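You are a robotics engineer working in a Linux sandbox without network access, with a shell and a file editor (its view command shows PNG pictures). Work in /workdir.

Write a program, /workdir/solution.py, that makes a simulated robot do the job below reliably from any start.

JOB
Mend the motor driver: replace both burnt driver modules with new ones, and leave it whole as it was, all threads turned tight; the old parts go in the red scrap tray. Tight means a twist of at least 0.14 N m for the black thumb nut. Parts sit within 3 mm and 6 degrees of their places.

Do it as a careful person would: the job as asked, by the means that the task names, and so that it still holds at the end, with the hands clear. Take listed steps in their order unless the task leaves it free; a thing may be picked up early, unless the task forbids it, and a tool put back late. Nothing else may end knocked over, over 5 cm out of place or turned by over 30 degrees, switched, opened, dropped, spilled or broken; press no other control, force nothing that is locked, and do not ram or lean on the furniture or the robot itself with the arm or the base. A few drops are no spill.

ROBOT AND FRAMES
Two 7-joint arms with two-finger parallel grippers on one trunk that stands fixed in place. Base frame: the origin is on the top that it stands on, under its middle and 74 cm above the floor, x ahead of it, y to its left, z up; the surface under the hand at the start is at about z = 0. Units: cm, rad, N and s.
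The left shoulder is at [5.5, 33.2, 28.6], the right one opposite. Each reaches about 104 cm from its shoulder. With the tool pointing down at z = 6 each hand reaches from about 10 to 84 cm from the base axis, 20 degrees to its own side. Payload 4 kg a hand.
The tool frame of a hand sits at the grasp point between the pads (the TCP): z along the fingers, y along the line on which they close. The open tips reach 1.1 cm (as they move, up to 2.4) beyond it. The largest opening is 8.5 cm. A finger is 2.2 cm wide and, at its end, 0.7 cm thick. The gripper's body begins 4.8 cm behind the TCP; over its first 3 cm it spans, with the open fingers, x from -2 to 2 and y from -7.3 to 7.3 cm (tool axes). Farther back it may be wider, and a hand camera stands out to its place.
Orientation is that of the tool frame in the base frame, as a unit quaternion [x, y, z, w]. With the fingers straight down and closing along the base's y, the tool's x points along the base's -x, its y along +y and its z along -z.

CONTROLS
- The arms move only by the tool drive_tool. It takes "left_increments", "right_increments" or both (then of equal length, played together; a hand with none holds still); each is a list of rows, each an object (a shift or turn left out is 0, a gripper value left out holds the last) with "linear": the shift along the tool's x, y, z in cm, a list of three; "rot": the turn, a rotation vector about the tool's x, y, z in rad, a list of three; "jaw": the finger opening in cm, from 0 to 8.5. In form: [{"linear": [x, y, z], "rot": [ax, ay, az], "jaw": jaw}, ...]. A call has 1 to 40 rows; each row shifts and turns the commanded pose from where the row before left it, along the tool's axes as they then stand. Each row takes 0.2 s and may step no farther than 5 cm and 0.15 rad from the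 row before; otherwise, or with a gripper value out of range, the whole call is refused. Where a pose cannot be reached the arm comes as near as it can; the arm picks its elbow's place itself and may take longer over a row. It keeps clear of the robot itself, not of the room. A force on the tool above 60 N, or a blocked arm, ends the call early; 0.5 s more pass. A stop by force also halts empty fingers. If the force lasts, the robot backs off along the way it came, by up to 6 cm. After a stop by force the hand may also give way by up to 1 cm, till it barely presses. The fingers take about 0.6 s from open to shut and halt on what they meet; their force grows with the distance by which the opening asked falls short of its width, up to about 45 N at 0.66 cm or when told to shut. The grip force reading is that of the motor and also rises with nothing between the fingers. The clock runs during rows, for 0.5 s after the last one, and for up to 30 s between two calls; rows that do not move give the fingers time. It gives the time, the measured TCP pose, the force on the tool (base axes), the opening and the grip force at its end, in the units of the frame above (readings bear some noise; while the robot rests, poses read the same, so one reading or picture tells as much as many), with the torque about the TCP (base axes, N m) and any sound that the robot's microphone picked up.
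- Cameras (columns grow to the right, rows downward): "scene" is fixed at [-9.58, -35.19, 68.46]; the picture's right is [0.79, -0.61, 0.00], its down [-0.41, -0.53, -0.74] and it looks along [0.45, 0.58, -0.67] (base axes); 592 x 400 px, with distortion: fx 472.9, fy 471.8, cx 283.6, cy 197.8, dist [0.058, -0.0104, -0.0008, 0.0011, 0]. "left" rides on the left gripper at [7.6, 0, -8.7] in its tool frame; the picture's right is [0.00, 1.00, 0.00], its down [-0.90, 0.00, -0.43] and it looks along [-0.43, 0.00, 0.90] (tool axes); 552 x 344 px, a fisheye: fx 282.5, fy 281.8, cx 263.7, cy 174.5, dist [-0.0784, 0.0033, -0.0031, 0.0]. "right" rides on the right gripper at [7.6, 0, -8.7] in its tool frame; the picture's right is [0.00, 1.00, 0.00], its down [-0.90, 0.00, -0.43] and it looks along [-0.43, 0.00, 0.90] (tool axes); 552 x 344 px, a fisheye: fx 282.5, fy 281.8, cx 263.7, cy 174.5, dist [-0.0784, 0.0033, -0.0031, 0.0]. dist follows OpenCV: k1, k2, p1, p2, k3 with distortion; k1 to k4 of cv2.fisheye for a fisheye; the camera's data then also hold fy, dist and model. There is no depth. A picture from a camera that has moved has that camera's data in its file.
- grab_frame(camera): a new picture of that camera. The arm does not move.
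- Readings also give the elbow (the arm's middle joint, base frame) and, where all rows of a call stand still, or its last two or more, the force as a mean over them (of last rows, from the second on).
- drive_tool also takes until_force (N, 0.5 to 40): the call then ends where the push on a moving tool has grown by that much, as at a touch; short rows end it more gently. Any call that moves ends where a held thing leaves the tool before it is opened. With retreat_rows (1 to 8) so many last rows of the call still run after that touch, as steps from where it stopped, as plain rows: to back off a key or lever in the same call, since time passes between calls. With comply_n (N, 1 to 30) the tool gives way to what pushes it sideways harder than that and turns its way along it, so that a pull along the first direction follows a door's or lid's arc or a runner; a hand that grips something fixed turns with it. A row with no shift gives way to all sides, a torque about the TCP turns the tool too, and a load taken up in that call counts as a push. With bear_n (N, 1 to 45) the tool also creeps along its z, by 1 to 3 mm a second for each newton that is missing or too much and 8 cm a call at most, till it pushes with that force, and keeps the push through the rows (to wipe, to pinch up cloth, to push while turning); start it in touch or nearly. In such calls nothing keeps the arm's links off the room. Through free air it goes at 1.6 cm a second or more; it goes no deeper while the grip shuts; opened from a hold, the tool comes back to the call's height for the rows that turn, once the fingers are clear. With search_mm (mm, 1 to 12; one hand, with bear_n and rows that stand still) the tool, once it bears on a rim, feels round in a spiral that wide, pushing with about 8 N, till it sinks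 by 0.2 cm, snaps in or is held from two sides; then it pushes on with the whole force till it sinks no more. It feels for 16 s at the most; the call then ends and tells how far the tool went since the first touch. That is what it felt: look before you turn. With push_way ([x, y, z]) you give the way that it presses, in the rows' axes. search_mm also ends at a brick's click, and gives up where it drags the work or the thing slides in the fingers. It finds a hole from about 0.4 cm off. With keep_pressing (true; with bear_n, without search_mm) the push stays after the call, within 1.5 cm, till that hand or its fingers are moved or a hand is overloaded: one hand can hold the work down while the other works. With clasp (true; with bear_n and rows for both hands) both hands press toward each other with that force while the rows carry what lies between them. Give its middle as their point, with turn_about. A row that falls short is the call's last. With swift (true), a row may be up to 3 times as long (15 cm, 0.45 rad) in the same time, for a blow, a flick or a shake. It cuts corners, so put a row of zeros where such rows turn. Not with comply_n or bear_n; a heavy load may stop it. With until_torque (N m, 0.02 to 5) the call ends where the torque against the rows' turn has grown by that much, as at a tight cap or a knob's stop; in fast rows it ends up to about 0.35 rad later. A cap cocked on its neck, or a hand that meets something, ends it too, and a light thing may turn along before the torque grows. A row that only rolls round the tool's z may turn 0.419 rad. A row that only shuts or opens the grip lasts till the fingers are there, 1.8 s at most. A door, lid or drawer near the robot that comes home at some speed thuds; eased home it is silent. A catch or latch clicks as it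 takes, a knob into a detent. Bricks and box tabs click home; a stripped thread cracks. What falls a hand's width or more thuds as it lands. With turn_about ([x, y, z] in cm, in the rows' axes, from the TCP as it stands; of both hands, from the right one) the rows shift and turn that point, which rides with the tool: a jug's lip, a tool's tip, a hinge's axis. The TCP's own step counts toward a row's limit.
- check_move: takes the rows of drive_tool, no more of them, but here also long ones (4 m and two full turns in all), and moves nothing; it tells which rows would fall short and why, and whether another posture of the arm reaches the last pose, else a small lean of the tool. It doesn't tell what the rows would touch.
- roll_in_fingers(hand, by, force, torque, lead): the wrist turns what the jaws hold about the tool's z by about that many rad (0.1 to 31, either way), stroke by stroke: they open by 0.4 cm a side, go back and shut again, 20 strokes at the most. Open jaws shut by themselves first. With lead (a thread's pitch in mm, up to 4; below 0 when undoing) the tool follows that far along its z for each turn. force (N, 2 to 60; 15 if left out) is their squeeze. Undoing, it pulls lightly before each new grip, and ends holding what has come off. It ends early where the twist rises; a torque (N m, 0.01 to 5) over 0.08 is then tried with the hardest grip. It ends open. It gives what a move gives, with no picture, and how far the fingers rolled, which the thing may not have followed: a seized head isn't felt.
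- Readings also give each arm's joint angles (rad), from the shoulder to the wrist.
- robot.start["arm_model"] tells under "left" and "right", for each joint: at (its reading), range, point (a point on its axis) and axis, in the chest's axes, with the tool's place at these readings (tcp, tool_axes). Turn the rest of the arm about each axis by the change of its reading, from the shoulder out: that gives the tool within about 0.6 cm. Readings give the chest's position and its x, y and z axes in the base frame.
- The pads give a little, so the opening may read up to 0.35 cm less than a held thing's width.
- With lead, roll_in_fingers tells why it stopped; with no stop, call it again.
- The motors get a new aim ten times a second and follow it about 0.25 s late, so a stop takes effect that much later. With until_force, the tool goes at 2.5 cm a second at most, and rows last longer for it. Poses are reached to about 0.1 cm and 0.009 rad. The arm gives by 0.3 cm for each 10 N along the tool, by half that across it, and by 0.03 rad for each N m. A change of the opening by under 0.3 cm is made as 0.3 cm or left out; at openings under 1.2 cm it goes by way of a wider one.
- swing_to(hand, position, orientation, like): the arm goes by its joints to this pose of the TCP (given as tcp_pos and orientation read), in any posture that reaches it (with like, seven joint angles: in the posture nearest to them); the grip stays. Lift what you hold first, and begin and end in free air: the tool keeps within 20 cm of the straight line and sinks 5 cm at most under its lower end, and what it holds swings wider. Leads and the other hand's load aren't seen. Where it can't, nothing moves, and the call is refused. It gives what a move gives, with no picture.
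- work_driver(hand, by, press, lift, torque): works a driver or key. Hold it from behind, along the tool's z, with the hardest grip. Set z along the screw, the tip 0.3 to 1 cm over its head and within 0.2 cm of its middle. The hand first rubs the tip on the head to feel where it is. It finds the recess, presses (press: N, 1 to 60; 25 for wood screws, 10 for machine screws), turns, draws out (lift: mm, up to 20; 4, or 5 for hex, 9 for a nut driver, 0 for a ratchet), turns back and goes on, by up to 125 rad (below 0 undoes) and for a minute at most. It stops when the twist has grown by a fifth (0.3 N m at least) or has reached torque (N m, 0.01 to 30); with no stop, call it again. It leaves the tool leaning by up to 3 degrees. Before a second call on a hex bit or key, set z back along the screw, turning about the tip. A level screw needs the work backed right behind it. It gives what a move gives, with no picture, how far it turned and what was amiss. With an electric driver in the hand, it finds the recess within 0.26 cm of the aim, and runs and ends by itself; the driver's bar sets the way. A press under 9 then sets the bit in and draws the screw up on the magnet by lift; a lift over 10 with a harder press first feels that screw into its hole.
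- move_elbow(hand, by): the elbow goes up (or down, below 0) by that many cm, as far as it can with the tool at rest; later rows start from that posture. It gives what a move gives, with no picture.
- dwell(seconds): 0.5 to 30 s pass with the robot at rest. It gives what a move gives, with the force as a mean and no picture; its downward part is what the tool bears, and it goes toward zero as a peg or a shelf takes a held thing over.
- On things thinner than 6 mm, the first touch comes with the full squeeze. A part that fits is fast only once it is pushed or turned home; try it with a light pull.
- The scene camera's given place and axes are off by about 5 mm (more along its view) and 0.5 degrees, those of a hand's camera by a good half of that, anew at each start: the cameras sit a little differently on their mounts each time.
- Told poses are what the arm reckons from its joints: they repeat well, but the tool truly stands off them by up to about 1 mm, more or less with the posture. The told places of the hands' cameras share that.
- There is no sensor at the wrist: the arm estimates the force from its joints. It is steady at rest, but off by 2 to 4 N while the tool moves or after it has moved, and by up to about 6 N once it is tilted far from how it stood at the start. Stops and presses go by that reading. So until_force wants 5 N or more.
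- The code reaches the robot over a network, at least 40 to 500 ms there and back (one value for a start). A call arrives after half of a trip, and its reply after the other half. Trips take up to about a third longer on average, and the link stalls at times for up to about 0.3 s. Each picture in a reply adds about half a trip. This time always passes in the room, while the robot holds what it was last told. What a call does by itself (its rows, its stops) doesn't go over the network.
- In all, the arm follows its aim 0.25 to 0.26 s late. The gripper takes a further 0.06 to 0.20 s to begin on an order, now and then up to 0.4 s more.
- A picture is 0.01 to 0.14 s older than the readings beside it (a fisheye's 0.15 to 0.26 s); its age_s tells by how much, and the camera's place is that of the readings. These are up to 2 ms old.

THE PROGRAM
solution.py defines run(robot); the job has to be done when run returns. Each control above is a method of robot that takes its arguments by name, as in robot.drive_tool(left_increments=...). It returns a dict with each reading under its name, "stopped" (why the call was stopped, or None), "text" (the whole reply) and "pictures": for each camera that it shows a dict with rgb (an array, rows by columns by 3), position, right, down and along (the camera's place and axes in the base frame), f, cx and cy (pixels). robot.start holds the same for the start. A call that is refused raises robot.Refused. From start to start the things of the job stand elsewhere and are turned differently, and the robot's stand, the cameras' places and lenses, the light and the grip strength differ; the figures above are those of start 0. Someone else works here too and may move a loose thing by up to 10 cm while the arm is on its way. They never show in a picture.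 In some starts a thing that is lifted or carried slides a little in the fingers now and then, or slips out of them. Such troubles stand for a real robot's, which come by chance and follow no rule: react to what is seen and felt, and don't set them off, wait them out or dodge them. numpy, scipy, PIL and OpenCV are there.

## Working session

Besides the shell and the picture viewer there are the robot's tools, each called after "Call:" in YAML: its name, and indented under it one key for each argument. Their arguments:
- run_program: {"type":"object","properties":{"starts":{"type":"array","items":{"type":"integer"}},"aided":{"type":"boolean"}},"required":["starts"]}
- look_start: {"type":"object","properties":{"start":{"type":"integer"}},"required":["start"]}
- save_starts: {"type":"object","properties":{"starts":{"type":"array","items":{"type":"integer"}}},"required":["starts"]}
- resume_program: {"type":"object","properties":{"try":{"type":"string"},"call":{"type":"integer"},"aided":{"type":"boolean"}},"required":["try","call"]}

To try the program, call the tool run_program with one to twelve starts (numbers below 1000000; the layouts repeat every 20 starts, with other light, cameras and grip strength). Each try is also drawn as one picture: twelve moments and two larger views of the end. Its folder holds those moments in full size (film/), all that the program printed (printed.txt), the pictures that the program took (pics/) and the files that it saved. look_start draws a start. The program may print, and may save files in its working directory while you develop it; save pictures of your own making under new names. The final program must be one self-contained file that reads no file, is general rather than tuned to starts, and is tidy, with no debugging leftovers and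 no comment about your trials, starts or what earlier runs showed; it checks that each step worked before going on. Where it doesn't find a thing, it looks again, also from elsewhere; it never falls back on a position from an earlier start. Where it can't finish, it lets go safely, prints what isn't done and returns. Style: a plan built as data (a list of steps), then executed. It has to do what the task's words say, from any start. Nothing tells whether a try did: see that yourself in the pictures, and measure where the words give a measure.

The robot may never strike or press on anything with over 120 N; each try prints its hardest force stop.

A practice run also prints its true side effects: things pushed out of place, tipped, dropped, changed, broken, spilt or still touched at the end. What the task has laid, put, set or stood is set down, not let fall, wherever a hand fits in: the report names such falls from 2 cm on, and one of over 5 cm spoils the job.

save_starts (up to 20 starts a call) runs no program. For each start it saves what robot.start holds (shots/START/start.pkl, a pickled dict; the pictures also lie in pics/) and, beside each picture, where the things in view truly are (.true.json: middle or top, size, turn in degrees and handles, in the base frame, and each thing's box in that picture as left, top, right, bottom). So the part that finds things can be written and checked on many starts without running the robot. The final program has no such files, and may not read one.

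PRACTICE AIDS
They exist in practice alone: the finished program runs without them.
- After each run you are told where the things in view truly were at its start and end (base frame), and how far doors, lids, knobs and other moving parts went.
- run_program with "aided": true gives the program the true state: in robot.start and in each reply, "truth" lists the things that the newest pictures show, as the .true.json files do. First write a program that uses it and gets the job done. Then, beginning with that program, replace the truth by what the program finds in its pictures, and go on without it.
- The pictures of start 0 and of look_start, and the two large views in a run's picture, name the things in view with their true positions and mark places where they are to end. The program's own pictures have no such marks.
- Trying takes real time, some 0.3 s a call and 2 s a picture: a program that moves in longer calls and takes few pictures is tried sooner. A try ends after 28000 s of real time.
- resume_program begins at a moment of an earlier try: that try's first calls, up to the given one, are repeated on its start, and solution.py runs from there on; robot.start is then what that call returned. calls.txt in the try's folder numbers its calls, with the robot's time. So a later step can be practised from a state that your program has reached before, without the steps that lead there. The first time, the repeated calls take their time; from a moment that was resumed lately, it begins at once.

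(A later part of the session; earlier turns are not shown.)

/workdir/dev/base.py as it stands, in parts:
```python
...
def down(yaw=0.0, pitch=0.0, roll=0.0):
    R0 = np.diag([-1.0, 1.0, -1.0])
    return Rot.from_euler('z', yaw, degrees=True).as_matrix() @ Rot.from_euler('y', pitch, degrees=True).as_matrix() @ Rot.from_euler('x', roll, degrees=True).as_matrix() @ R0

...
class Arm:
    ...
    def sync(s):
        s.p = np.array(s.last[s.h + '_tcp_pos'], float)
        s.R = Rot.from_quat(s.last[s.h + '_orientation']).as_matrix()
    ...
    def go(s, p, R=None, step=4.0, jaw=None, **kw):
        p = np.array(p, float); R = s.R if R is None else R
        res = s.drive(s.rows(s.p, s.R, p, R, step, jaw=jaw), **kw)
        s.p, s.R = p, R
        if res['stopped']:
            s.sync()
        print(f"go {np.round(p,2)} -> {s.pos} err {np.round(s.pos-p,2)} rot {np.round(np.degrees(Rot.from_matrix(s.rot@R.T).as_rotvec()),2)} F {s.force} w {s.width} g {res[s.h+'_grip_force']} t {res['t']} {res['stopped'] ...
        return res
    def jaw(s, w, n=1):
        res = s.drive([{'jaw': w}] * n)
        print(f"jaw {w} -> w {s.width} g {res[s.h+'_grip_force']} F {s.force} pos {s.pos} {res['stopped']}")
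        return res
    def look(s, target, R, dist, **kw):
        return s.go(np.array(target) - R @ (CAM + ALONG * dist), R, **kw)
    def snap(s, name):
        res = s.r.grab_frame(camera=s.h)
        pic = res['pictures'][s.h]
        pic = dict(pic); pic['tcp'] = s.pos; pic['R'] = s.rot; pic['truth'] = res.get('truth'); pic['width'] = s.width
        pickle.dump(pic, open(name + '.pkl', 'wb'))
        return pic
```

Call:
run_program:
  starts: [0]
  aided: true

```text
start 0: the program ran to its end; ended at 53 s after 32 calls; force stops 0; side effects: none; picture: runs/002_start0/film.png
truly, at the start (base frame, cm): heat sink middle [33.5, 17.0, 4.5], turned -90.0 degrees; fan block middle [33.5, 17.0, 6.0], turned -90.0 degrees; yellow fan guard middle [33.5, 17.0, 7.1], turned -90.0 degrees; red driver module middle [28.7, -0.7, 1.8], turned 178.0 degrees; red driver module middle [25.3, -12.8, 0.8], turned 86.0 degrees; black thumb nut middle [33.5, 24.8, 8.2], turned -90.0 degrees; black thumb nut middle [33.5, 9.2, 8.2], turned -90.0 degrees; red scrap tray top [37.0, -1.5, 1.4], turned -90.0 degrees; red scrap tray middle [37.0, -1.5, 2.1], turned -90.0 degrees; driver leaflet middle [59.4, 12.9, 13.3], turned -90.0 degrees; repair fixture board middle [33.5, 19.0, 1.0], turned -90.0 degrees; driver chassis middle [33.5, 17.0, 4.6], turned -90.0 degrees; yellow cloth middle [32.7, -25.8, 2.3], its own corners [[42.0, -24.8, 0.1], [38.1, -31.1, 0.1], [27.2, -29.9, 0.1], [29.7, -16.2, 1.0]], 22% lying open
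truly, at the end (base frame, cm): heat sink middle [33.5, 17.0, 4.5], turned -90.0 degrees; fan block middle [33.5, 17.0, 6.0], turned -90.0 degrees; yellow fan guard middle [33.5, 17.0, 7.1], turned -90.0 degrees; red driver module middle [28.7, -0.7, 1.8], turned 178.0 degrees; red driver module middle [25.3, -12.8, 0.8], turned 86.0 degrees; black thumb nut middle [33.5, 24.8, 8.2], turned -90.0 degrees; black thumb nut middle [33.5, 9.2, 8.2], turned -90.0 degrees; red scrap tray top [37.0, -1.5, 1.4], turned -90.0 degrees; yellow cloth middle [32.7, -25.8, 2.3], its own corners [[42.0, -24.8, 0.1], [38.1, -31.1, 0.1], [27.2, -29.9, 0.1], [29.7, -16.2, 1.0]], 22% lying open; red scrap tray middle [37.0, -1.5, 2.1], turned -90.0 degrees; driver chassis middle [33.5, 17.0, 4.6], turned -90.0 degrees; repair fixture board middle [33.5, 19.0, 1.0], turned -90.0 degrees; driver leaflet middle [59.4, 12.9, 13.3], turned -90.0 degrees
 turn about the tool's z of: [5.76, -1.571]
chest position: [-0.01, -0.01, 28.6]
chest axes: [[1.0, 0.0, 0.0], [0.0, 1.0, 0.0], [0.0, 0.0, 1.0]]
/workdir/runs/002_start0
go [55.48 23.   24.04] -> [55.48 23.   24.16] err [0.   0.   0.12] rot [-0.03 -0.02  0.11] F [ 1.2  2.2 -1.2] w 8.53 g 0.3 t 7.8 None
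go [50.08 23.   15.04] -> [50.15 23.02 14.93] err [ 0.07  0.02 -0.11] rot [-0.03  0.09  0.11] F [ 1.5  0.6 -0.4] w 8.53 g 0.0 t 10.6 None
go [55.48 13.   24.04] -> [55.52 12.96 23.99] err [ 0.04 -0.04 -0.05] rot [ 0.14  0.09 -0.08] F [-0.3  1.2 -0.6] w 8.53 g 0.1 t 12.9 None
go [50.08 13.   15.04] -> [50.12 12.96 14.97] err [ 0.04 -0.04 -0.07] rot [ 0.06 -0.13 -0.22] F [ 0.3  1.6 -1.1] w 8.53 g 0.0 t 15.2 None
go [55.48  3.   24.04] -> [55.49  2.99 23.99] err [ 0.01 -0.01 -0.05] rot [ 0.14  0.09 -0.08] F [ 0.7  1.3 -1.9] w 8.53 g 0.1 t 17.4 None
go [50.08  3.   15.04] -> [50.03  3.   14.98] err [-0.05  0.   -0.06] rot [ 0.06 -0.16 -0.22] F [-0.4  2.  -0.5] w 8.53 g 0.1 t 19.4 None
go [33. 17. 22.] -> [33.04 17.05 22.  ] err [0.04 0.05 0.  ] rot [ 0.    0.   -0.11] F [-0.5  1.  -0.6] w 8.53 g 0.1 t 22.2 None
go [36.55 17.   14.91] -> [36.61 17.08 14.93] err [0.06 0.08 0.02] rot [ 0.09  0.41 -0.14] F [0.  1.7 1.7] w 8.53 g 0.0 t 23.9 None
go [30.18 17.   10.79] -> [30.28 16.98 10.8 ] err [ 0.1  -0.02  0.01] rot [ 0.05 -0.07 -0.22] F [ 1.6  1.5 -0.6] w 8.53 g 0.0 t 26.9 None
go [33. 17. 22.] -> [32.97 16.97 21.99] err [-0.03 -0.03 -0.01] rot [-0.11 -0.23  0.34] F [-0.3  0.7 -0.6] w 8.53 g 0.2 t 29.2 None
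go [33.5   7.   11.35] -> [33.54  7.01 11.24] err [ 0.04  0.01 -0.11] rot [ 0.11 -0.25  0.04] F [0.  0.4 0.3] w 8.53 g 0.1 t 32.6 None
go [30.  0. 20.] -> [3.002e+01 1.000e-02 1.992e+01] err [ 0.02  0.01 -0.08] rot [ 0.   -0.11 -0.23] F [ 0.2  0.7 -0.4] w 8.53 g 0.1 t 36.4 None
go [29.85 -0.7   6.85] -> [29.81 -0.72  6.68] err [-0.04 -0.02 -0.17] rot [-0.11  0.    0.  ] F [-0.5  1.  -1.3] w 8.53 g 0.1 t 38.2 None
go [28.7  -1.28  6.95] -> [28.67 -1.3   6.83] err [-0.03 -0.02 -0.12] rot [ 0.12 -0.14  0.31] F [ 0.1 -0.7 -1.1] w 8.53 g 0.1 t 42.1 None
go [28. -8. 15.] -> [27.98 -7.99 14.98] err [-0.02  0.01 -0.02] rot [ 0.23  0.23 -0.11] F [-0.4  0.8 -0.6] w 8.53 g 0.0 t 46.1 None
go [ 26.45 -12.8    5.85] -> [ 26.38 -12.81   5.75] err [-0.07 -0.01 -0.1 ] rot [0.34 0.23 0.  ] F [-0.4  0.3  0.7] w 8.53 g 0.1 t 47.6 None
go [ 25.3  -13.38   5.95] -> [ 25.88 -13.1    5.87] err [ 0.58  0.28 -0.08] rot [ -6.3    6.31 -33.39] F [-0.1  0.4  0.1] w 8.53 g 0.1 t 52.6 None
```

```bash
cd /workdir; ls runs/002_start0 runs/002_start0/pics; head -c 3500 runs/002_start0/printed.txt | tail -c 2000; cat > dev/mont.py <<'EOF'
import sys, pickle, cv2, numpy as np
out, scale, cols = sys.argv[1], float(sys.argv[2]), int(sys.argv[3])
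ims=[]
for f in sys.argv[4:]:
    crop=None
    if '@' in f:
        f,c=f.split('@'); crop=list(map(int,c.split(',')))
    im = pickle.load(open(f,'rb'))['rgb'][:,:,::-1] if f.endswith('.pkl') else cv2.imread(f)
    if crop: im=im[crop[1]:crop[3],crop[0]:crop[2]]
    im=cv2.resize(np.ascontiguousarray(im),None,fx=scale,fy=scale,interpolation=cv2.INTER_CUBIC)
    cv2.putText(im,'/'.join(f.split('/')[-2:])[-34:],(4,14),cv2.FONT_HERSHEY_SIMPLEX,0.45,(0,255,255),1)
    ims.append(im)
H=max(i.shape[0] for i in ims); W=max(i.shape[1] for i in ims)
ims=[np.pad(i,((0,H-i.shape[0]),(0,W-i.shape[1]),(0,0))) for i in ims]
while len(ims)%cols: ims.append(np.zeros_like(ims[0]))
cv2.imwrite(out,np.vstack([np.hstack(ims[i:i+cols]) for i in range(0,len(ims),cols)]))
EOF
python3 dev/mont.py tmp/a.png 1.6 2 runs/002_start0/leaf?.pkl; python3 -c "
import cv2; im=cv2.imread('tmp/a.png'); cv2.imwrite('tmp/a.png',im[::-1,::-1])"
python3 dev/mont.py tmp/b.png 1.7 2 runs/002_start0/{top,front,end,m1,m1b,m2}.pkl
```

```text
runs/002_start0:
calls.txt
end.pkl
film
film.png
front.pkl
leaf0.pkl
leaf1.pkl
leaf2.pkl
leaf3.pkl
leaf4.pkl
leaf5.pkl
m1.pkl
m1b.pkl
m2.pkl
m2b.pkl
pics
printed.txt
solution.py
top.pkl

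runs/002_start0/pics:
000_left.json
000_left.png
000_right.json
000_right.png
000_scene.json
000_scene.png
005_right.json
005_right.png
007_right.json
007_right.png
010_right.json
010_right.png
012_right.json
012_right.png
014_right.json
014_right.png
017_right.json
017_right.png
020_right.json
020_right.png
023_right.json
023_right.png
027_right.json
027_right.png
031_right.json
031_right.png
033_right.json
033_right.png
037_right.json
037_right.png
040_right.json
040_right.png
: [18.0, 9.6, 7.3], 'yaw': -90.0, 'tilt': 0, 'foot_top_z': [1.0, 8.3]}, {'name': 'yellow cloth', 'centre': [32.7, -25.8, 2.3], 'corners': [[26.9, -31.1, 2.7], [31.9, -34.6, 3.0], [41.7, -23.6, 0.9], [29.7, -16.2, 1.0]], 'top_z': 6.6, 'own_corners': [[42.0, -24.8, 0.1], [38.1, -31.1, 0.1], [27.2, -29.9, 0.1], [29.7, -16.2, 1.0]], 'lies_open': 0.22}]
go [35. 50. 32.] -> [35.09 49.94 32.  ] err [ 0.09 -0.06  0.  ] rot [0. 0. 0.] F [ 0.9 -0.2  0.2] w 8.53 g 0.2 t 2.3 None
go [33. 12. 29.] -> [33.09 11.95 29.11] err [ 0.09 -0.05  0.11] rot [ 0.    0.   -0.11] F [-0.9 -0.1 -0.4] w 8.53 g 0.0 t 4.8 None
dict_keys(['stopped', 'text', 't', 'left_tcp_pos', 'left_orientation', 'left_ft_force', 'left_ft_torque', 'left_grip_width', 'left_grip_force', 'left_joint angles', 'left_elbow', 'right_tcp_pos', 'right_orientation', 'right_ft_force', 'right_ft_torque', 'right_grip_width', 'right_grip_force', 'right_joint angles', 'right_elbow', "right joints allow a turn about the tool's z of", 'chest position', 'chest axes', 'truth', 'pictures'])
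t: 4.8
left_tcp_pos: [35.09, 49.93, 32.0]
left_orientation: [-0.001, 1.0, 0.0, 0.0]
left_ft_force: [0.8, -0.1, 0.3]
left_ft_torque: [-0.13, 0.19, -0.18]
left_grip_width: 8.53
left_grip_force: 0.1
left_joint angles: [-1.545, 0.712, -1.824, 1.714, 0.686, 1.625, 2.827]
left_elbow: [5.4, 59.99, 60.8]
right_tcp_pos: [33.09, 11.95, 29.11]
right_orientation: [0.0, 1.0, 0.0, 0.0]
right_ft_force: [-0.9, -0.1, -0.4]
right_ft_torque: [-0.14, -0.08, 0.01]
right_grip_width: 8.53
right_grip_force: 0.0
right_joint angles: [0.941, 0.541, -0.152, 1.185, 0.079, 1.421, 2.058]
right_elbow: [19.2, -15.9, 64.71]
right joints allow a turn about the tool's z of: [5.76, -1.571]
chest position: [-0.01, -0.01, 28.6]
chest axes: [[1.0, 0.0, 0.0], [0.0, 1.0, 0.0], [0.0, 0.0, 1.0]]
/workdir/runs/002_start0
go [55.48 23.   24.04] -> [55.48 23.   24.16] err [0.   0.   0.12] rot [-0.03 -0.02  0.11] F [ 1.2  2.2 -1.2] w 8.53 g 0.3 t 7.8 None
go [50.08 23.   15.04] -> [50.15 23.02
```

View /workdir/tmp/a.png

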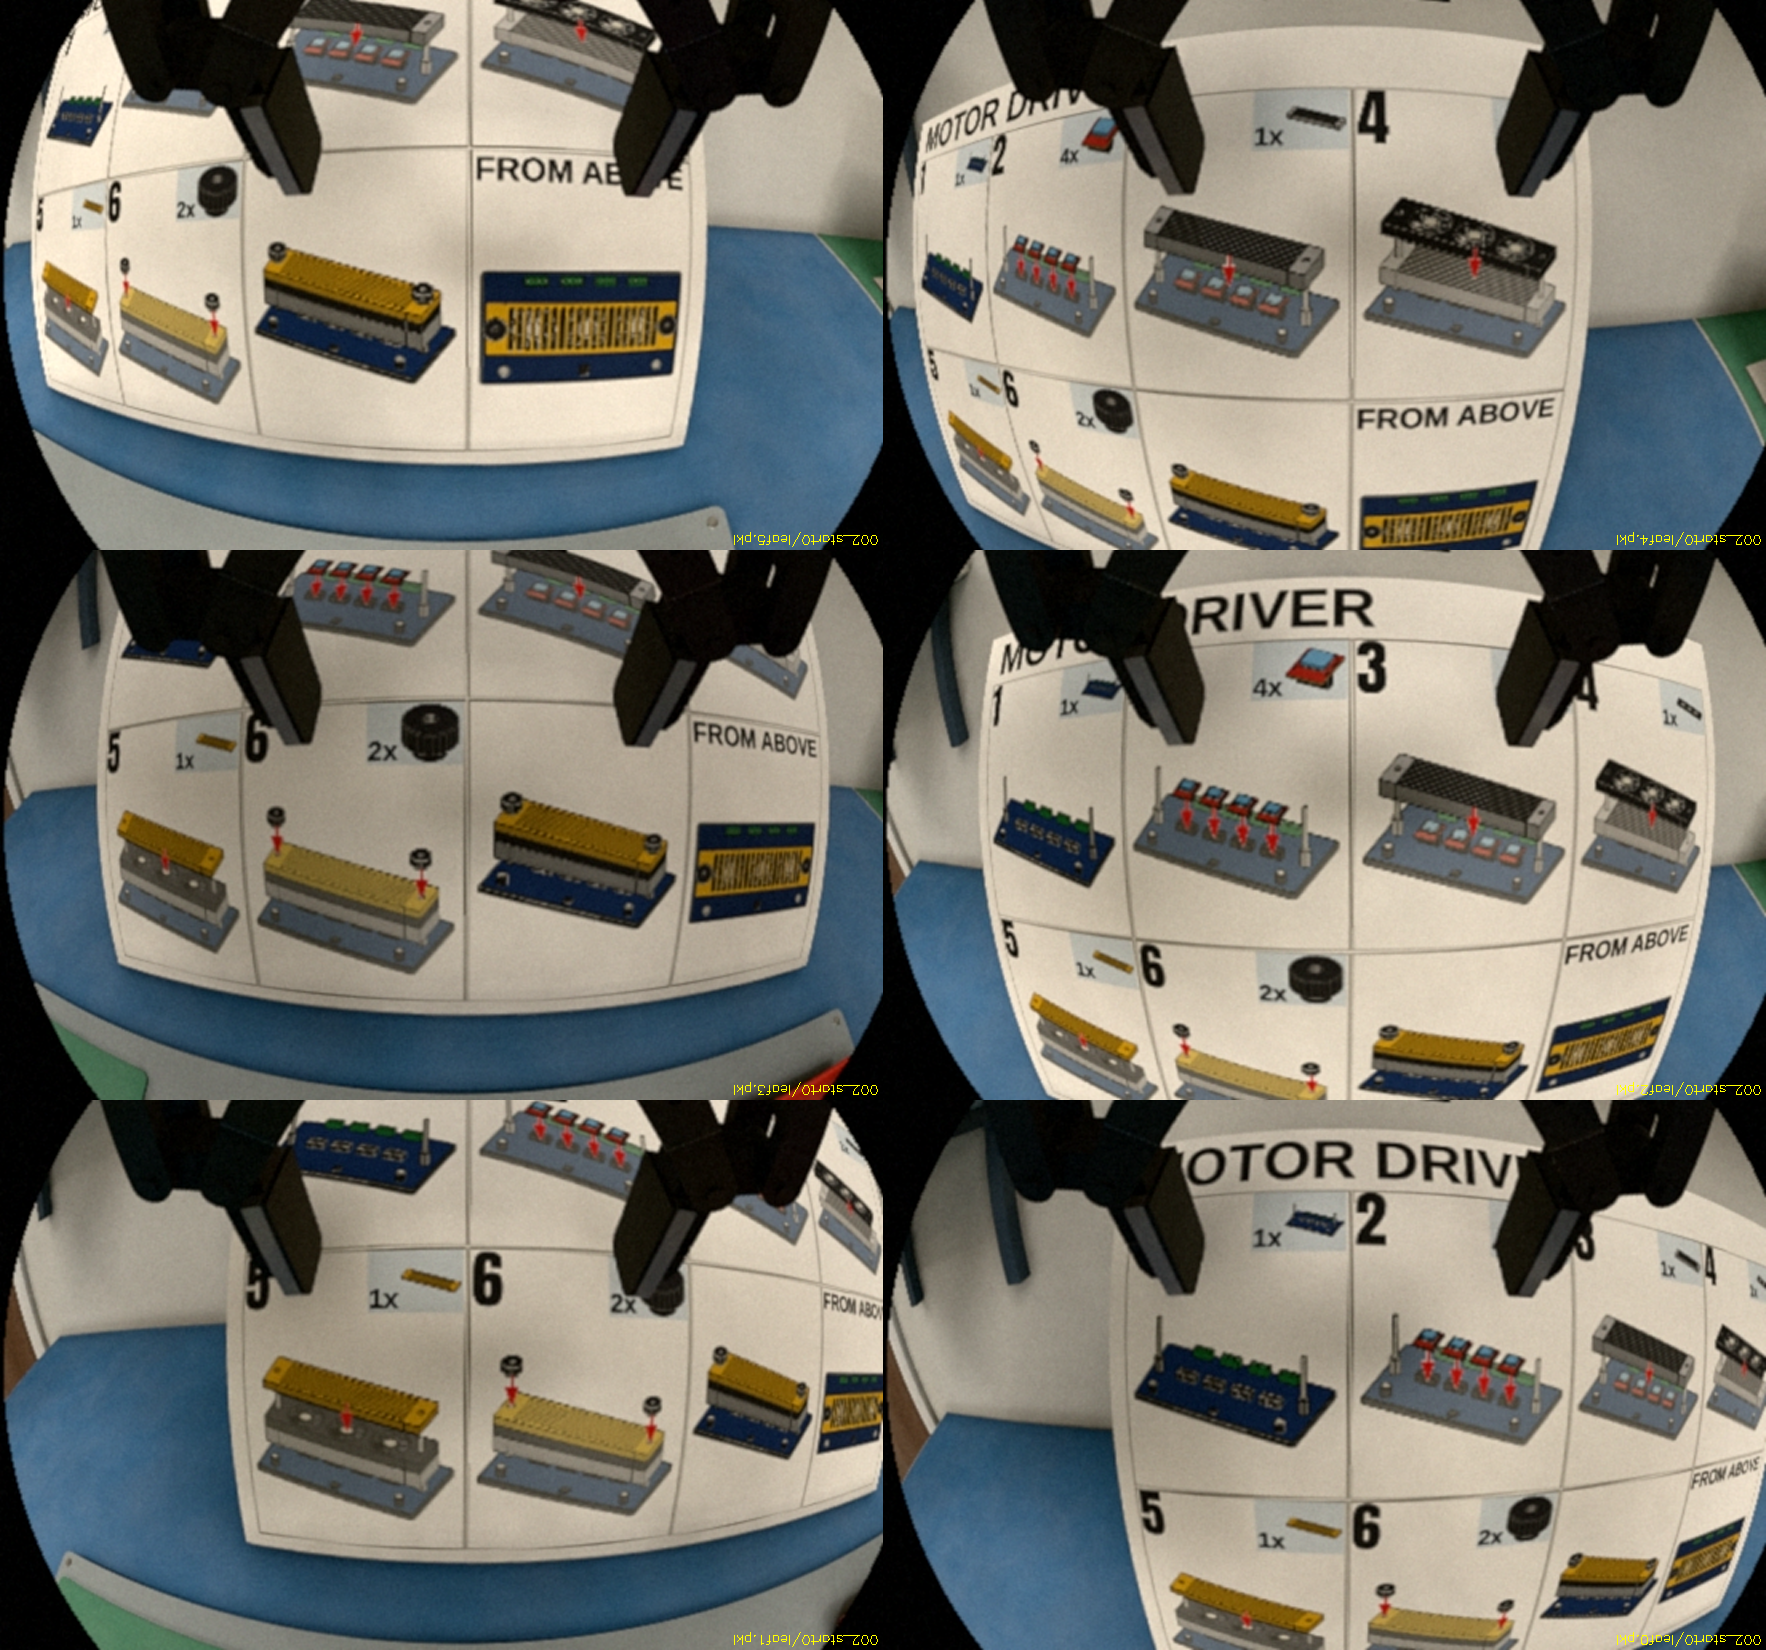

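View /workdir/tmp/b.png

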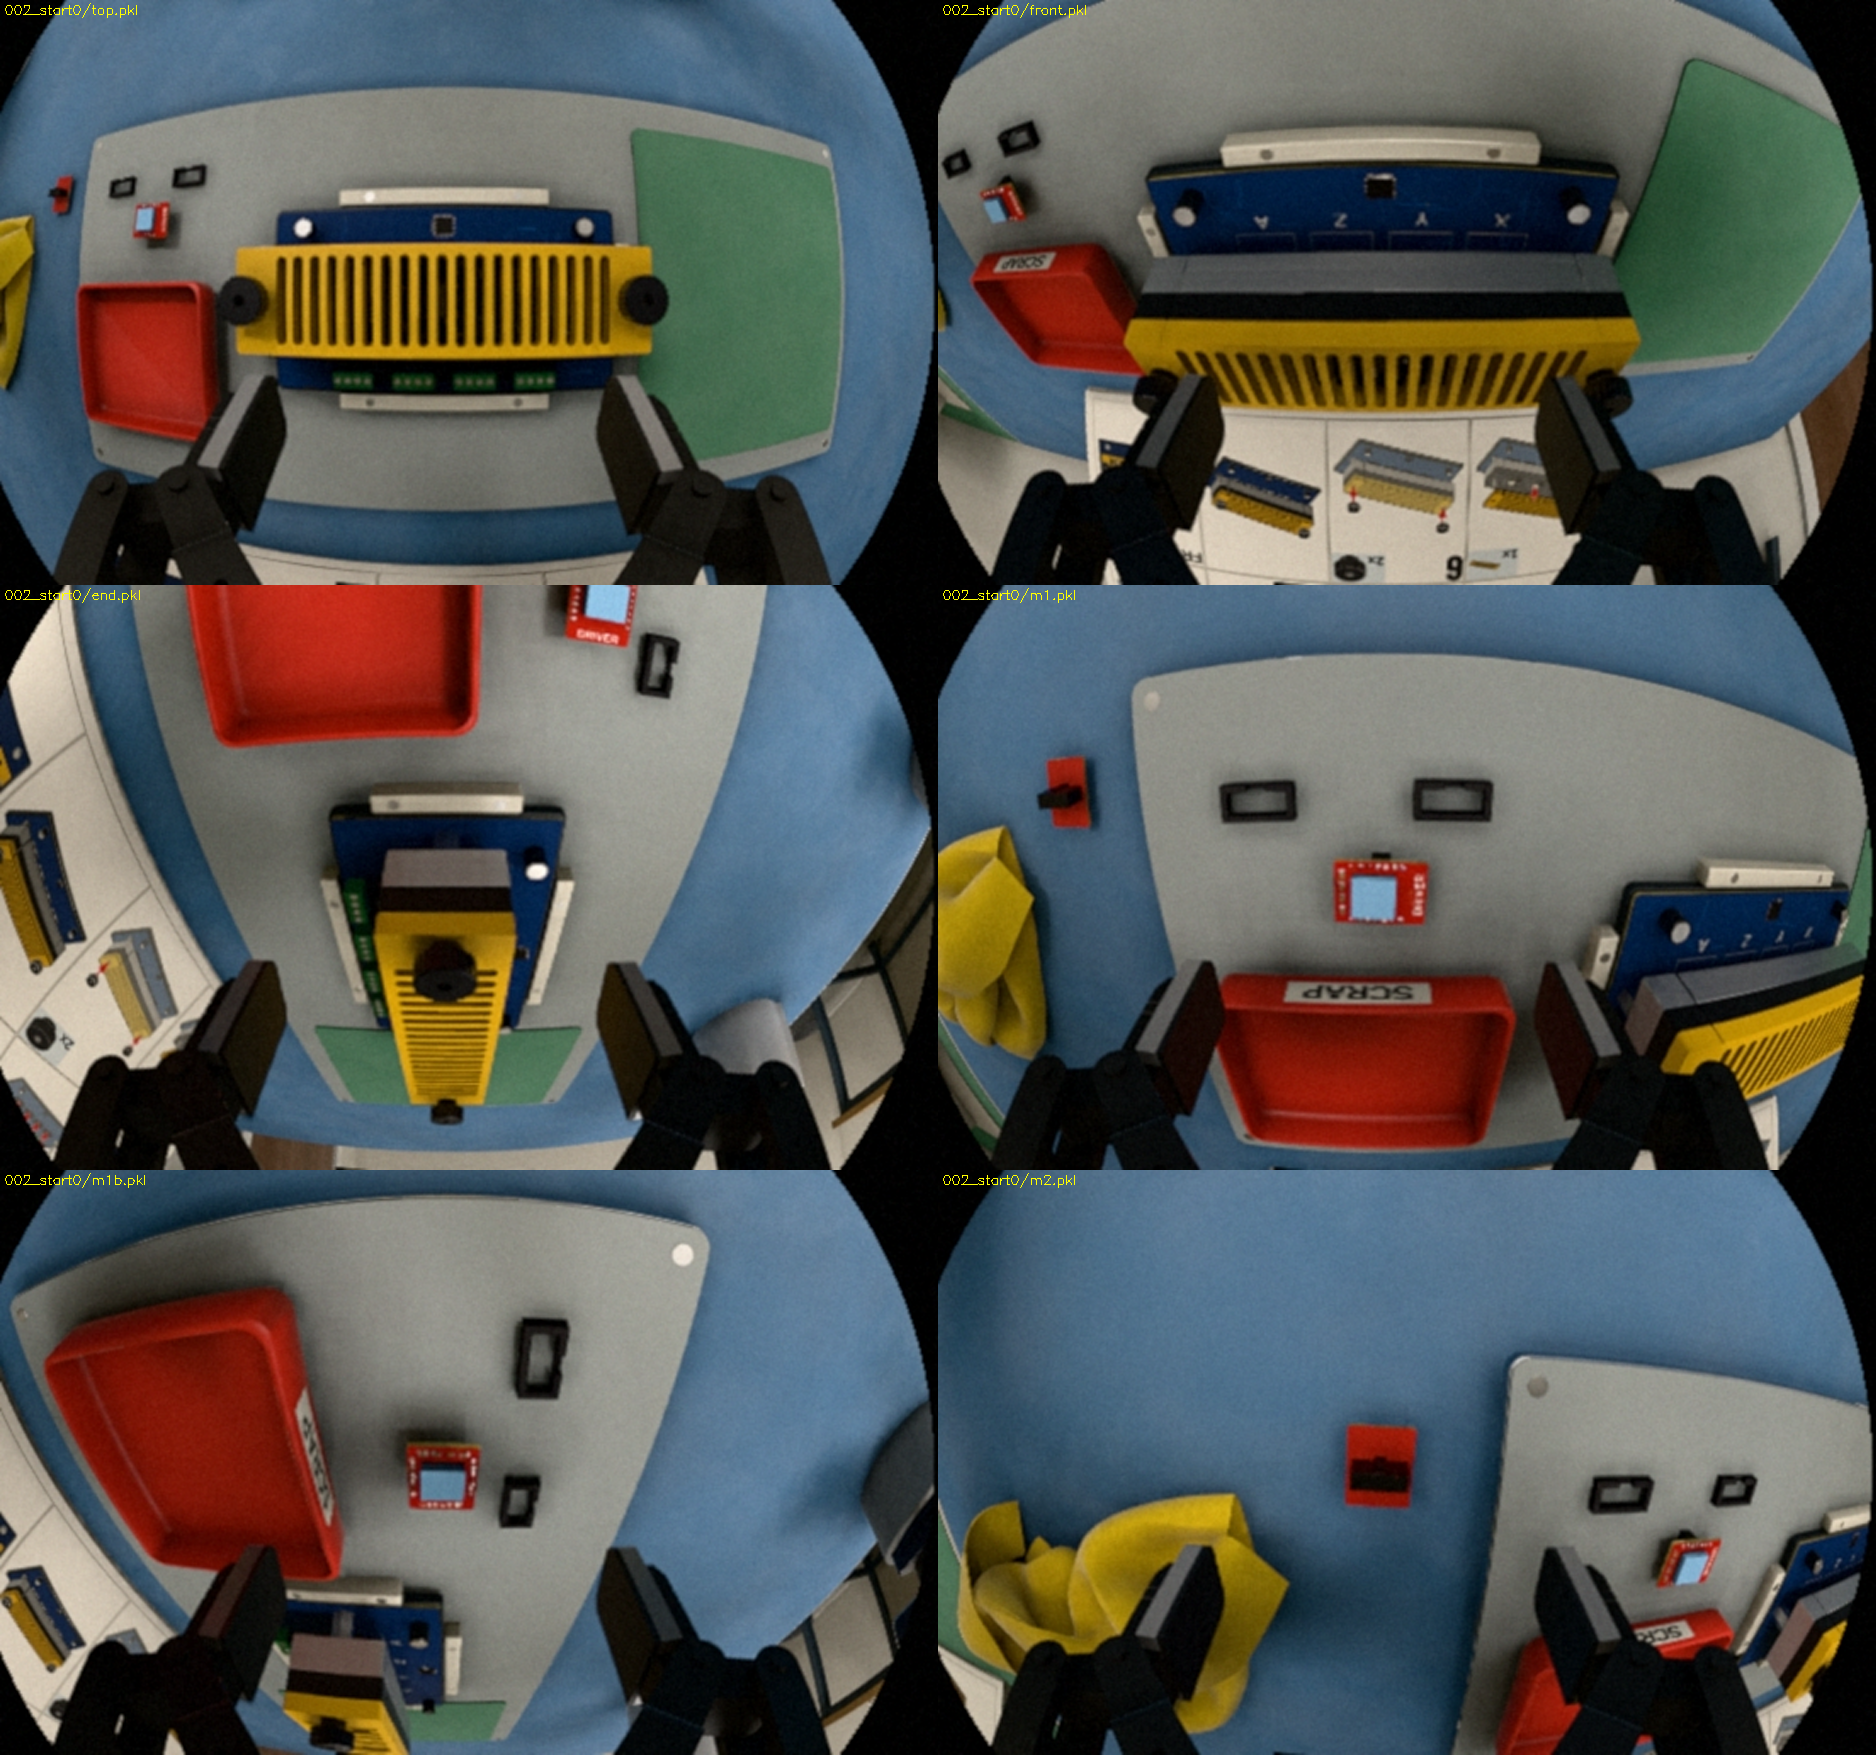

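```bash
cd /workdir; cat > dev/e2.py <<'EOF'
def run(robot):
    a = Arm(robot, 'right'); l = Arm(robot, 'left')
    l.go([35, 52, 32])
    for k, (y, spot) in enumerate([(9.2, [25.0, 34, 1]), (24.8, [25.0, 39, 1])]):
        a.go([33.5, y, 16], down(), jaw=3.5)
        a.snap(f'nut{k}_above')
        a.go([33.5, y, 9.7], step=2)
        a.jaw(1.0)
        a.snap(f'nut{k}_grip')
        for i in range(4):
            r = robot.roll_in_fingers(hand='right', by=-31, force=30, lead=-1.0)
            a.last = r; a.sync()
            print('ROLL', [x for x in r['text'].split('\n') if not x.startswith('left') and not x.startswith('chest')], [k for k in r if not k.startswith(('left','right','chest'))])
            a.snap(f'nut{k}_roll{i}')
            if a.width < 2.0: break
        a.go(a.p + [0, 0, 4])
        a.snap(f'nut{k}_up')
        if k == 0: return
EOF
cat dev/base.py dev/e2.py > solution.py; python3 dev/mont.py tmp/a.png 6 3 runs/002_start0/m1.pkl@220,140,300,220 runs/002_start0/m1b.pkl@220,140,300,220 runs/002_start0/m2.pkl@220,135,300,215 runs/002_start0/m2b.pkl@220,135,300,215 runs/002_start0/m1.pkl@265,90,345,170 runs/002_start0/m1b.pkl@280,70,360,150
```

```text
(no output)
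```

Call:
run_program:
  starts: [0]
  aided: true

```text
start 0: the program ran to its end; ended at 223 s after 14 calls; force stops 0; side effects: driver nut1 is still touched; picture: runs/003_start0/film.png
truly, at the start (base frame, cm): heat sink middle [33.5, 17.0, 4.5], turned -90.0 degrees; fan block middle [33.5, 17.0, 6.0], turned -90.0 degrees; yellow fan guard middle [33.5, 17.0, 7.1], turned -90.0 degrees; red driver module middle [28.7, -0.7, 1.8], turned 178.0 degrees; red driver module middle [25.3, -12.8, 0.8], turned 86.0 degrees; black thumb nut middle [33.5, 24.8, 8.2], turned -90.0 degrees; black thumb nut middle [33.5, 9.2, 8.2], turned -90.0 degrees; red scrap tray top [37.0, -1.5, 1.4], turned -90.0 degrees; red scrap tray middle [37.0, -1.5, 2.1], turned -90.0 degrees; driver leaflet middle [59.4, 12.9, 13.3], turned -90.0 degrees; repair fixture board middle [33.5, 19.0, 1.0], turned -90.0 degrees; driver chassis middle [33.5, 17.0, 4.6], turned -90.0 degrees; yellow cloth middle [32.7, -25.8, 2.3], its own corners [[42.0, -24.8, 0.1], [38.1, -31.1, 0.1], [27.2, -29.9, 0.1], [29.7, -16.2, 1.0]], 22% lying open
truly, at the end (base frame, cm): heat sink middle [33.5, 17.0, 4.5], turned -90.0 degrees; fan block middle [33.5, 17.0, 6.0], turned -90.0 degrees; yellow fan guard middle [33.5, 17.0, 7.1], turned -90.0 degrees; red driver module middle [28.7, -0.7, 1.8], turned 178.0 degrees; red driver module middle [25.3, -12.8, 0.8], turned 86.0 degrees; black thumb nut middle [33.5, 24.8, 8.2], turned -90.0 degrees; black thumb nut middle [33.4, 9.2, 13.2], turned -11.0 degrees; red scrap tray top [37.0, -1.5, 1.4], turned -90.0 degrees; driver chassis middle [33.5, 17.0, 4.6], turned -90.0 degrees; red scrap tray middle [37.0,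 -1.5, 2.1], turned -90.0 degrees; repair fixture board middle [33.5, 19.0, 1.0], turned -90.0 degrees; driver leaflet middle [59.4, 12.9, 13.3], turned -90.0 degrees; yellow cloth middle [32.7, -25.8, 2.3], its own corners [[42.0, -24.8, 0.1], [38.1, -31.1, 0.1], [27.2, -29.9, 0.1], [29.7, -16.2, 1.0]], 22% lying open
go [35. 52. 32.] -> [34.96 52.04 31.94] err [-0.04  0.04 -0.06] rot [-0.11 -0.11 -0.11] F [ 1.4 -0.4  0.4] w 8.53 g 0.2 t 1.9 None
go [33.5  9.2 16. ] -> [33.49  9.17 15.94] err [-0.01 -0.03 -0.06] rot [ 0.11  0.   -0.11] F [-0.2  0.2 -0.9] w 3.49 g 0.0 t 4.1 None
go [33.5  9.2  9.7] -> [33.49  9.17  9.81] err [-0.01 -0.03  0.11] rot [ 0.11  0.   -0.11] F [0.1 0.  2.4] w 3.49 g 0.1 t 6.4 None
jaw 1.0 -> w 1.88 g 36.4 F [0.1 0.9 3.1] pos [33.48  9.2   9.91] None
ROLL ['t: 85.6', 'right_tcp_pos: [33.4, 9.22, 10.21]', 'right_orientation: [-0.641, 0.768, 0.0, 0.005]', 'right_ft_force: [-0.2, 0.3, -0.9]', 'right_mean force: [-0.04, 0.25, -0.78]', 'right_ft_torque: [-0.26, -0.14, -0.08]', 'right_grip_width: 2.88', 'right_grip_force: 0.2', 'right_joint angles: [0.48, 0.883, -0.922, 1.585, 0.782, 1.07, 2.916]', 'right_elbow: [34.91, -18.8, 55.73]', 'fingers rolled: -13.98', 'strokes: 6'] ['stopped', 'text', 't', 'fingers rolled', 'strokes', 'truth', 'pictures']
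ROLL ['t: 154.1', 'right_tcp_pos: [33.42, 9.12, 10.37]', 'right_orientation: [-0.638, 0.77, 0.006, 0.001]', 'right_ft_force: [-0.3, 1.3, -0.7]', 'right_mean force: [-0.33, 1.09, -0.76]', 'right_ft_torque: [-0.2, 0.12, 0.05]', 'right_grip_width: 2.88', 'right_grip_force: 0.1', 'right_joint angles: [0.433, 0.93, -1.025, 1.578, 0.85, 1.126, 2.866]', 'right_elbow: [36.7, -19.69, 54.11]', 'fingers rolled: -12.566', 'strokes: 5'] ['stopped', 'text', 't', 'fingers rolled', 'strokes', 'truth', 'pictures']
ROLL ['t: 220.2', 'right_tcp_pos: [33.37, 9.12, 11.09]', 'right_orientation: [-0.637, 0.771, 0.005, -0.003]', 'right_ft_force: [-0.1, 1.0, -1.9]', 'right_ft_torque: [-0.26, -0.1, 0.02]', 'right_grip_width: 1.88', 'right_grip_force: 45.1', 'right_joint angles: [0.428, 0.935, -1.054, 1.564, 0.855, 1.162, 2.861]', 'right_elbow: [36.91, -19.9, 53.99]', 'fingers rolled: -12.566', 'strokes: 5', 'stopped: it has come off its thread and is still held'] ['stopped', 'text', 't', 'fingers rolled', 'strokes', 'truth', 'pictures']
go [33.37  9.12 15.09] -> [33.41  9.14 15.06] err [ 0.04  0.02 -0.03] rot [-0.02 -0.16 -0.  ] F [ 0.4  0.4 -1.4] w 1.88 g 45.5 t 222.0 None
```

View /workdir/tmp/a.png

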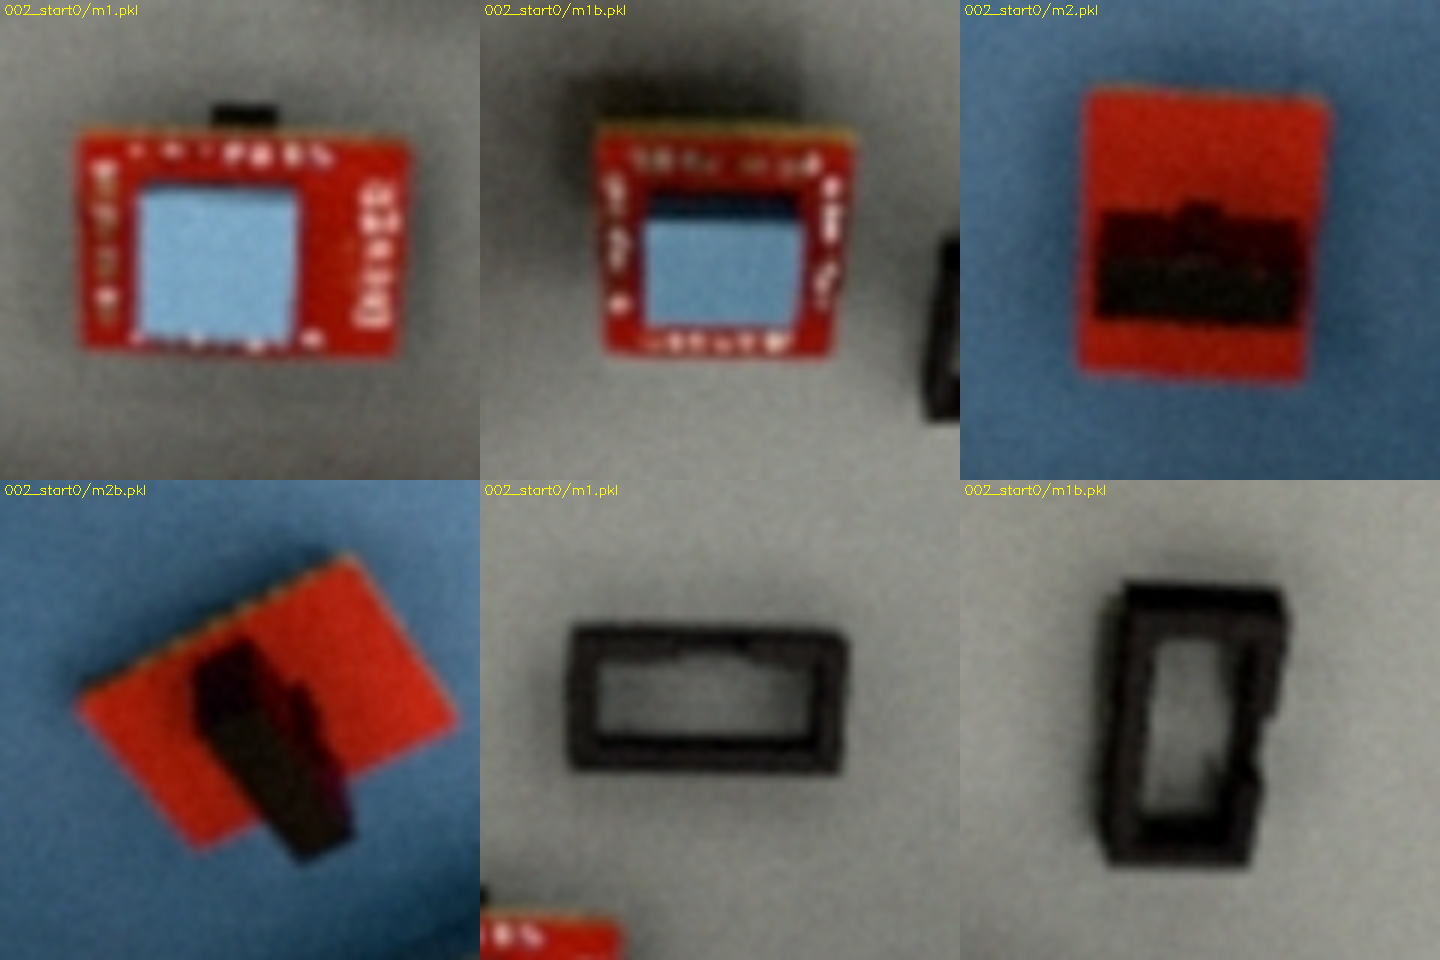

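```bash
cd /workdir; cat runs/003_start0/calls.txt | cut -c1-150; python3 dev/mont.py tmp/a.png 2.5 3 runs/003_start0/nut0_{above,grip,roll0,roll1,roll2,up}.pkl@170,150,360,320
```

```text
1 1.9 s drive_tool
2 4.1 s drive_tool
3 4.5 s grab_frame
4 6.4 s drive_tool
5 7.8 s drive_tool
6 8.2 s grab_frame
7 85.6 s roll_in_fingers
8 86.0 s grab_frame
9 154.1 s roll_in_fingers
10 154.5 s grab_frame
11 220.2 s roll_in_fingers
12 220.6 s grab_frame
13 222.0 s drive_tool
14 222.5 s grab_frame
```

View /workdir/tmp/a.png

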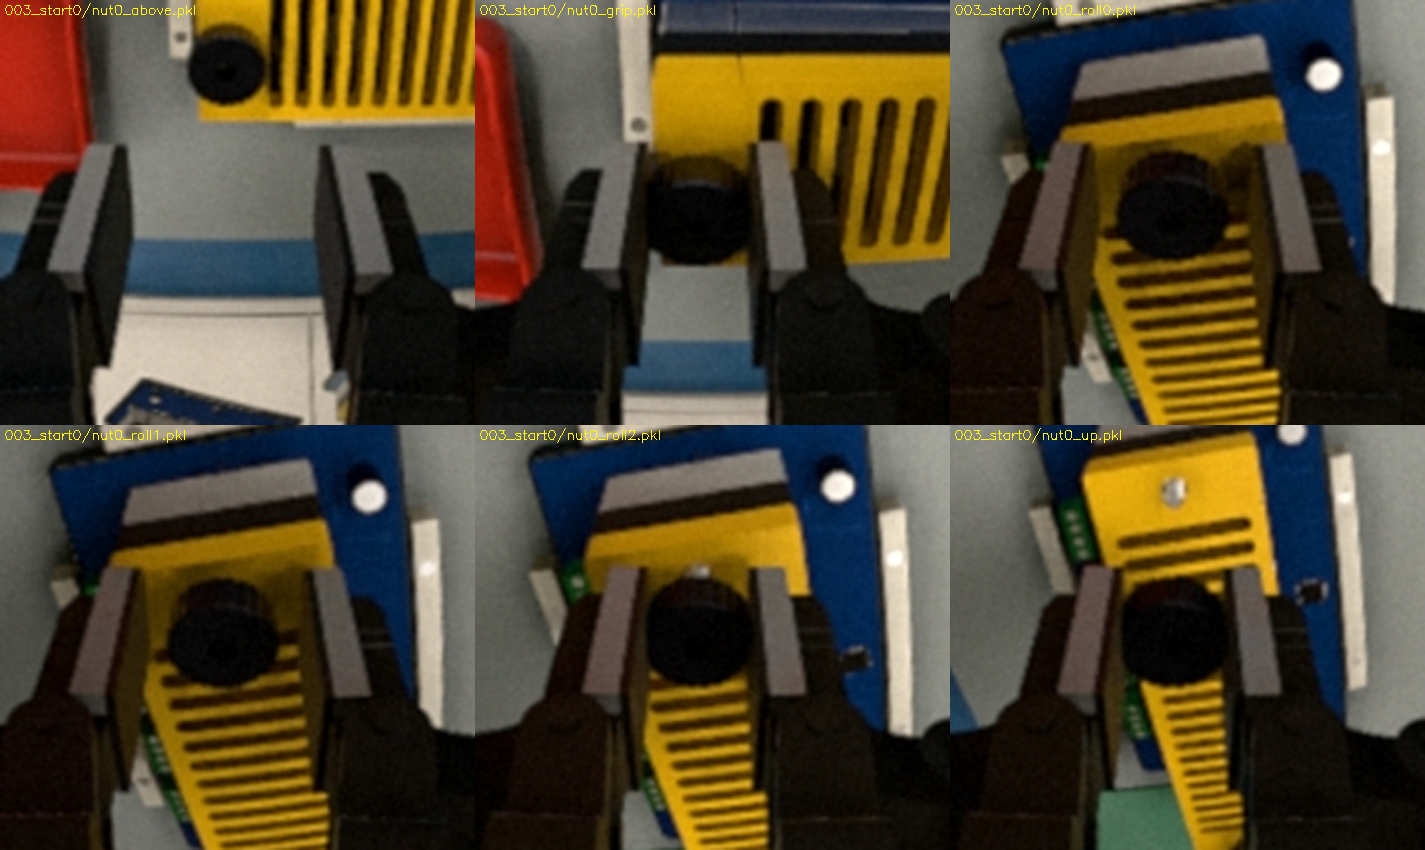

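```bash
cd /workdir; cat > dev/cam.py <<'EOF'
import numpy as np, cv2, pickle, json
def load(f):
    if f.endswith('.pkl'): return pickle.load(open(f,'rb'))
    d=json.load(open(f[:-4]+'.json')); d={k:(np.array(v) if isinstance(v,list) else v) for k,v in d.items()}
    d['rgb']=cv2.imread(f)[:,:,::-1].copy(); return d
def axes(p): return np.array([p['right'],p['down'],p['along']])
def project(p,P):
    c=(np.asarray(P,float)-p['position'])@axes(p).T
    r=np.hypot(c[...,0],c[...,1])+1e-12; th=np.arctan2(r,c[...,2]); k=p['dist']
    d=th*(1+k[0]*th**2+k[1]*th**4+k[2]*th**6+k[3]*th**8)
    return np.stack([p['cx']+p['f']*d*c[...,0]/r,p['cy']+p['fy']*d*c[...,1]/r],-1)
def ray(p,uv):
    uv=np.asarray(uv,float); x=(uv[...,0]-p['cx'])/p['f']; y=(uv[...,1]-p['cy'])/p['fy']
    d=np.hypot(x,y)+1e-12; th=d.copy(); k=p['dist']
    for _ in range(20): th=d/(1+k[0]*th**2+k[1]*th**4+k[2]*th**6+k[3]*th**8)
    return np.stack([np.sin(th)*x/d,np.sin(th)*y/d,np.cos(th)],-1)@axes(p)
def onz(p,uv,z):
    r=ray(p,uv); return p['position']+r*((z-p['position'][2])/r[...,2])[...,None]
def ortho(p,c,half,z,res=0.05,grid=1.0):
    """up=+x, left=+y"""
    hx,hy=half
    xs=c[0]+np.arange(hx,-hx,-res); ys=c[1]+np.arange(hy,-hy,-res)
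    X,Y=np.meshgrid(xs,ys,indexing='ij')
    uv=project(p,np.stack([X,Y,np.full_like(X,z)],-1)).astype(np.float32)
    im=cv2.remap(np.ascontiguousarray(p['rgb'][:,:,::-1]),uv[...,0],uv[...,1],cv2.INTER_CUBIC)
    if grid:
        for g in np.arange(-np.floor(hx/grid)*grid,hx,grid):
            r=int(round((hx-g)/res)); cv2.line(im,(0,r),(8,r),(0,255,255),1); cv2.putText(im,f'{g:g}',(10,r+4),0,0.35,(0,255,255),1)
            for h in np.arange(-np.floor(hy/grid)*grid,hy,grid):
                cv2.circle(im,(int(round((hy-h)/res)),r),1,(255,0,255),-1)
        for h in np.arange(-np.floor(hy/grid)*grid,hy,grid):
            q=int(round((hy-h)/res)); cv2.line(im,(q,0),(q,8),(0,255,255),1); cv2.putText(im,f'{h:g}',(q-6,20),0,0.35,(0,255,255),1)
    return im
EOF
cd dev; python3 -c "
from cam import *
p=load('../runs/002_start0/top.pkl')
cv2.imwrite('../tmp/a.png',ortho(p,(33.5,17),(15,33),1.0,0.06,2))
"
cd ..; cat > dev/e3.py <<'EOF'
def show(r):
    print('   ', {k: v for k, v in r.items() if not k.startswith(('left', 'right', 'chest', 'text', 'truth', 'pictures'))})
def tr(r, *names):
    for t in r.get('truth') or []:
        if any(n in t['name'] for n in names): print('   TRUE', t)
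def run(robot):
    a = Arm(robot, 'right'); l = Arm(robot, 'left')
    a.go([25, 17, 14], down(30))
    a.go([25, 17, 4.5])
    a.go([25, 17, 3.0], until_force=5)
    a.jaw(3.5)
    a.go([25, 17, 12])
    tr(a.snap('nut_down'), 'nut')
    a.go([30, -15, 25], down())
    l.go([33.5, 24.8, 20], down(-45), jaw=3.2)
    l.go([33.5, 24.8, 10.1], step=2)
    for i in range(5):
        r = robot.roll_in_fingers(hand='left', by=-31, force=30, lead=-1.0)
        l.last = r; l.sync(); show(r); print(l.pos, l.width, l.last['left_joint angles'])
        if r['stopped']: break
    l.go(l.p + [0, 0, 3])
    l.go([25, 23, 14], down(-45))
    l.go([25, 23, 4.5])
    l.go([25, 23, 3.0], until_force=5)
    l.jaw(3.5)
    l.go([25, 23, 14])
    l.go([33.5, 17, 18], down(-90), jaw=6.5)
    print(l.last['left_joint angles'], l.last.get("left joints allow a turn about the tool's z of"))
    for name, z0, z1, x in [('guard', 6.6, 7.5, 41), ('fan', 5.4, 6.6, 33.5), ('sink', 3.6, 5.4, 26)]:
        l.look([33.5, 17, z1], down(-90, 20), 20); tr(l.snap(name + '_top'), 'sink', 'fan', 'nut')
        l.go([33.5, 17, 14], down(-90), jaw=6.0)
        l.go([33.5, 17, z0 + 0.15 + 2.25], step=2)
        l.jaw(3.0)
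        l.snap(name + '_grip')
        l.go([33.5, 17, 9.3 + 2.4], step=1)
        tr(l.snap(name + '_up'), 'sink', 'fan')
        l.go([x, 38, 9.3 + 2.4])
        l.go([x, 38, 4.2])
        l.go([x, 38, 3.0], until_force=5)
        l.jaw(6.0)
        l.go([x, 38, 14])
        tr(l.snap(name + '_down'), 'sink', 'fan')
    l.look([33.5, 37, 2], down(-90, 20), 24); tr(l.snap('mat'), 'sink', 'fan')
    l.go([35, 50, 25], down())
    a.go([33.5, 17, 20], down())
    a.look([33.5, 17, 3], down(0, 25), 20); print(a.snap('open_top')['truth'])
    a.look([33.5, 17, 3], down(0, 0), 16); a.snap('open_0')
    a.look([33.5, 17, 3], down(0, -35), 16); a.snap('open_front')
    a.look([33.5, 17, 3], down(0, 0), 20)
    a.look([33.5, 17, 3], down(90, 0), 16); a.snap('open_90')
EOF
cat dev/base.py dev/e3.py > solution.py
```

```text
(no output)
```

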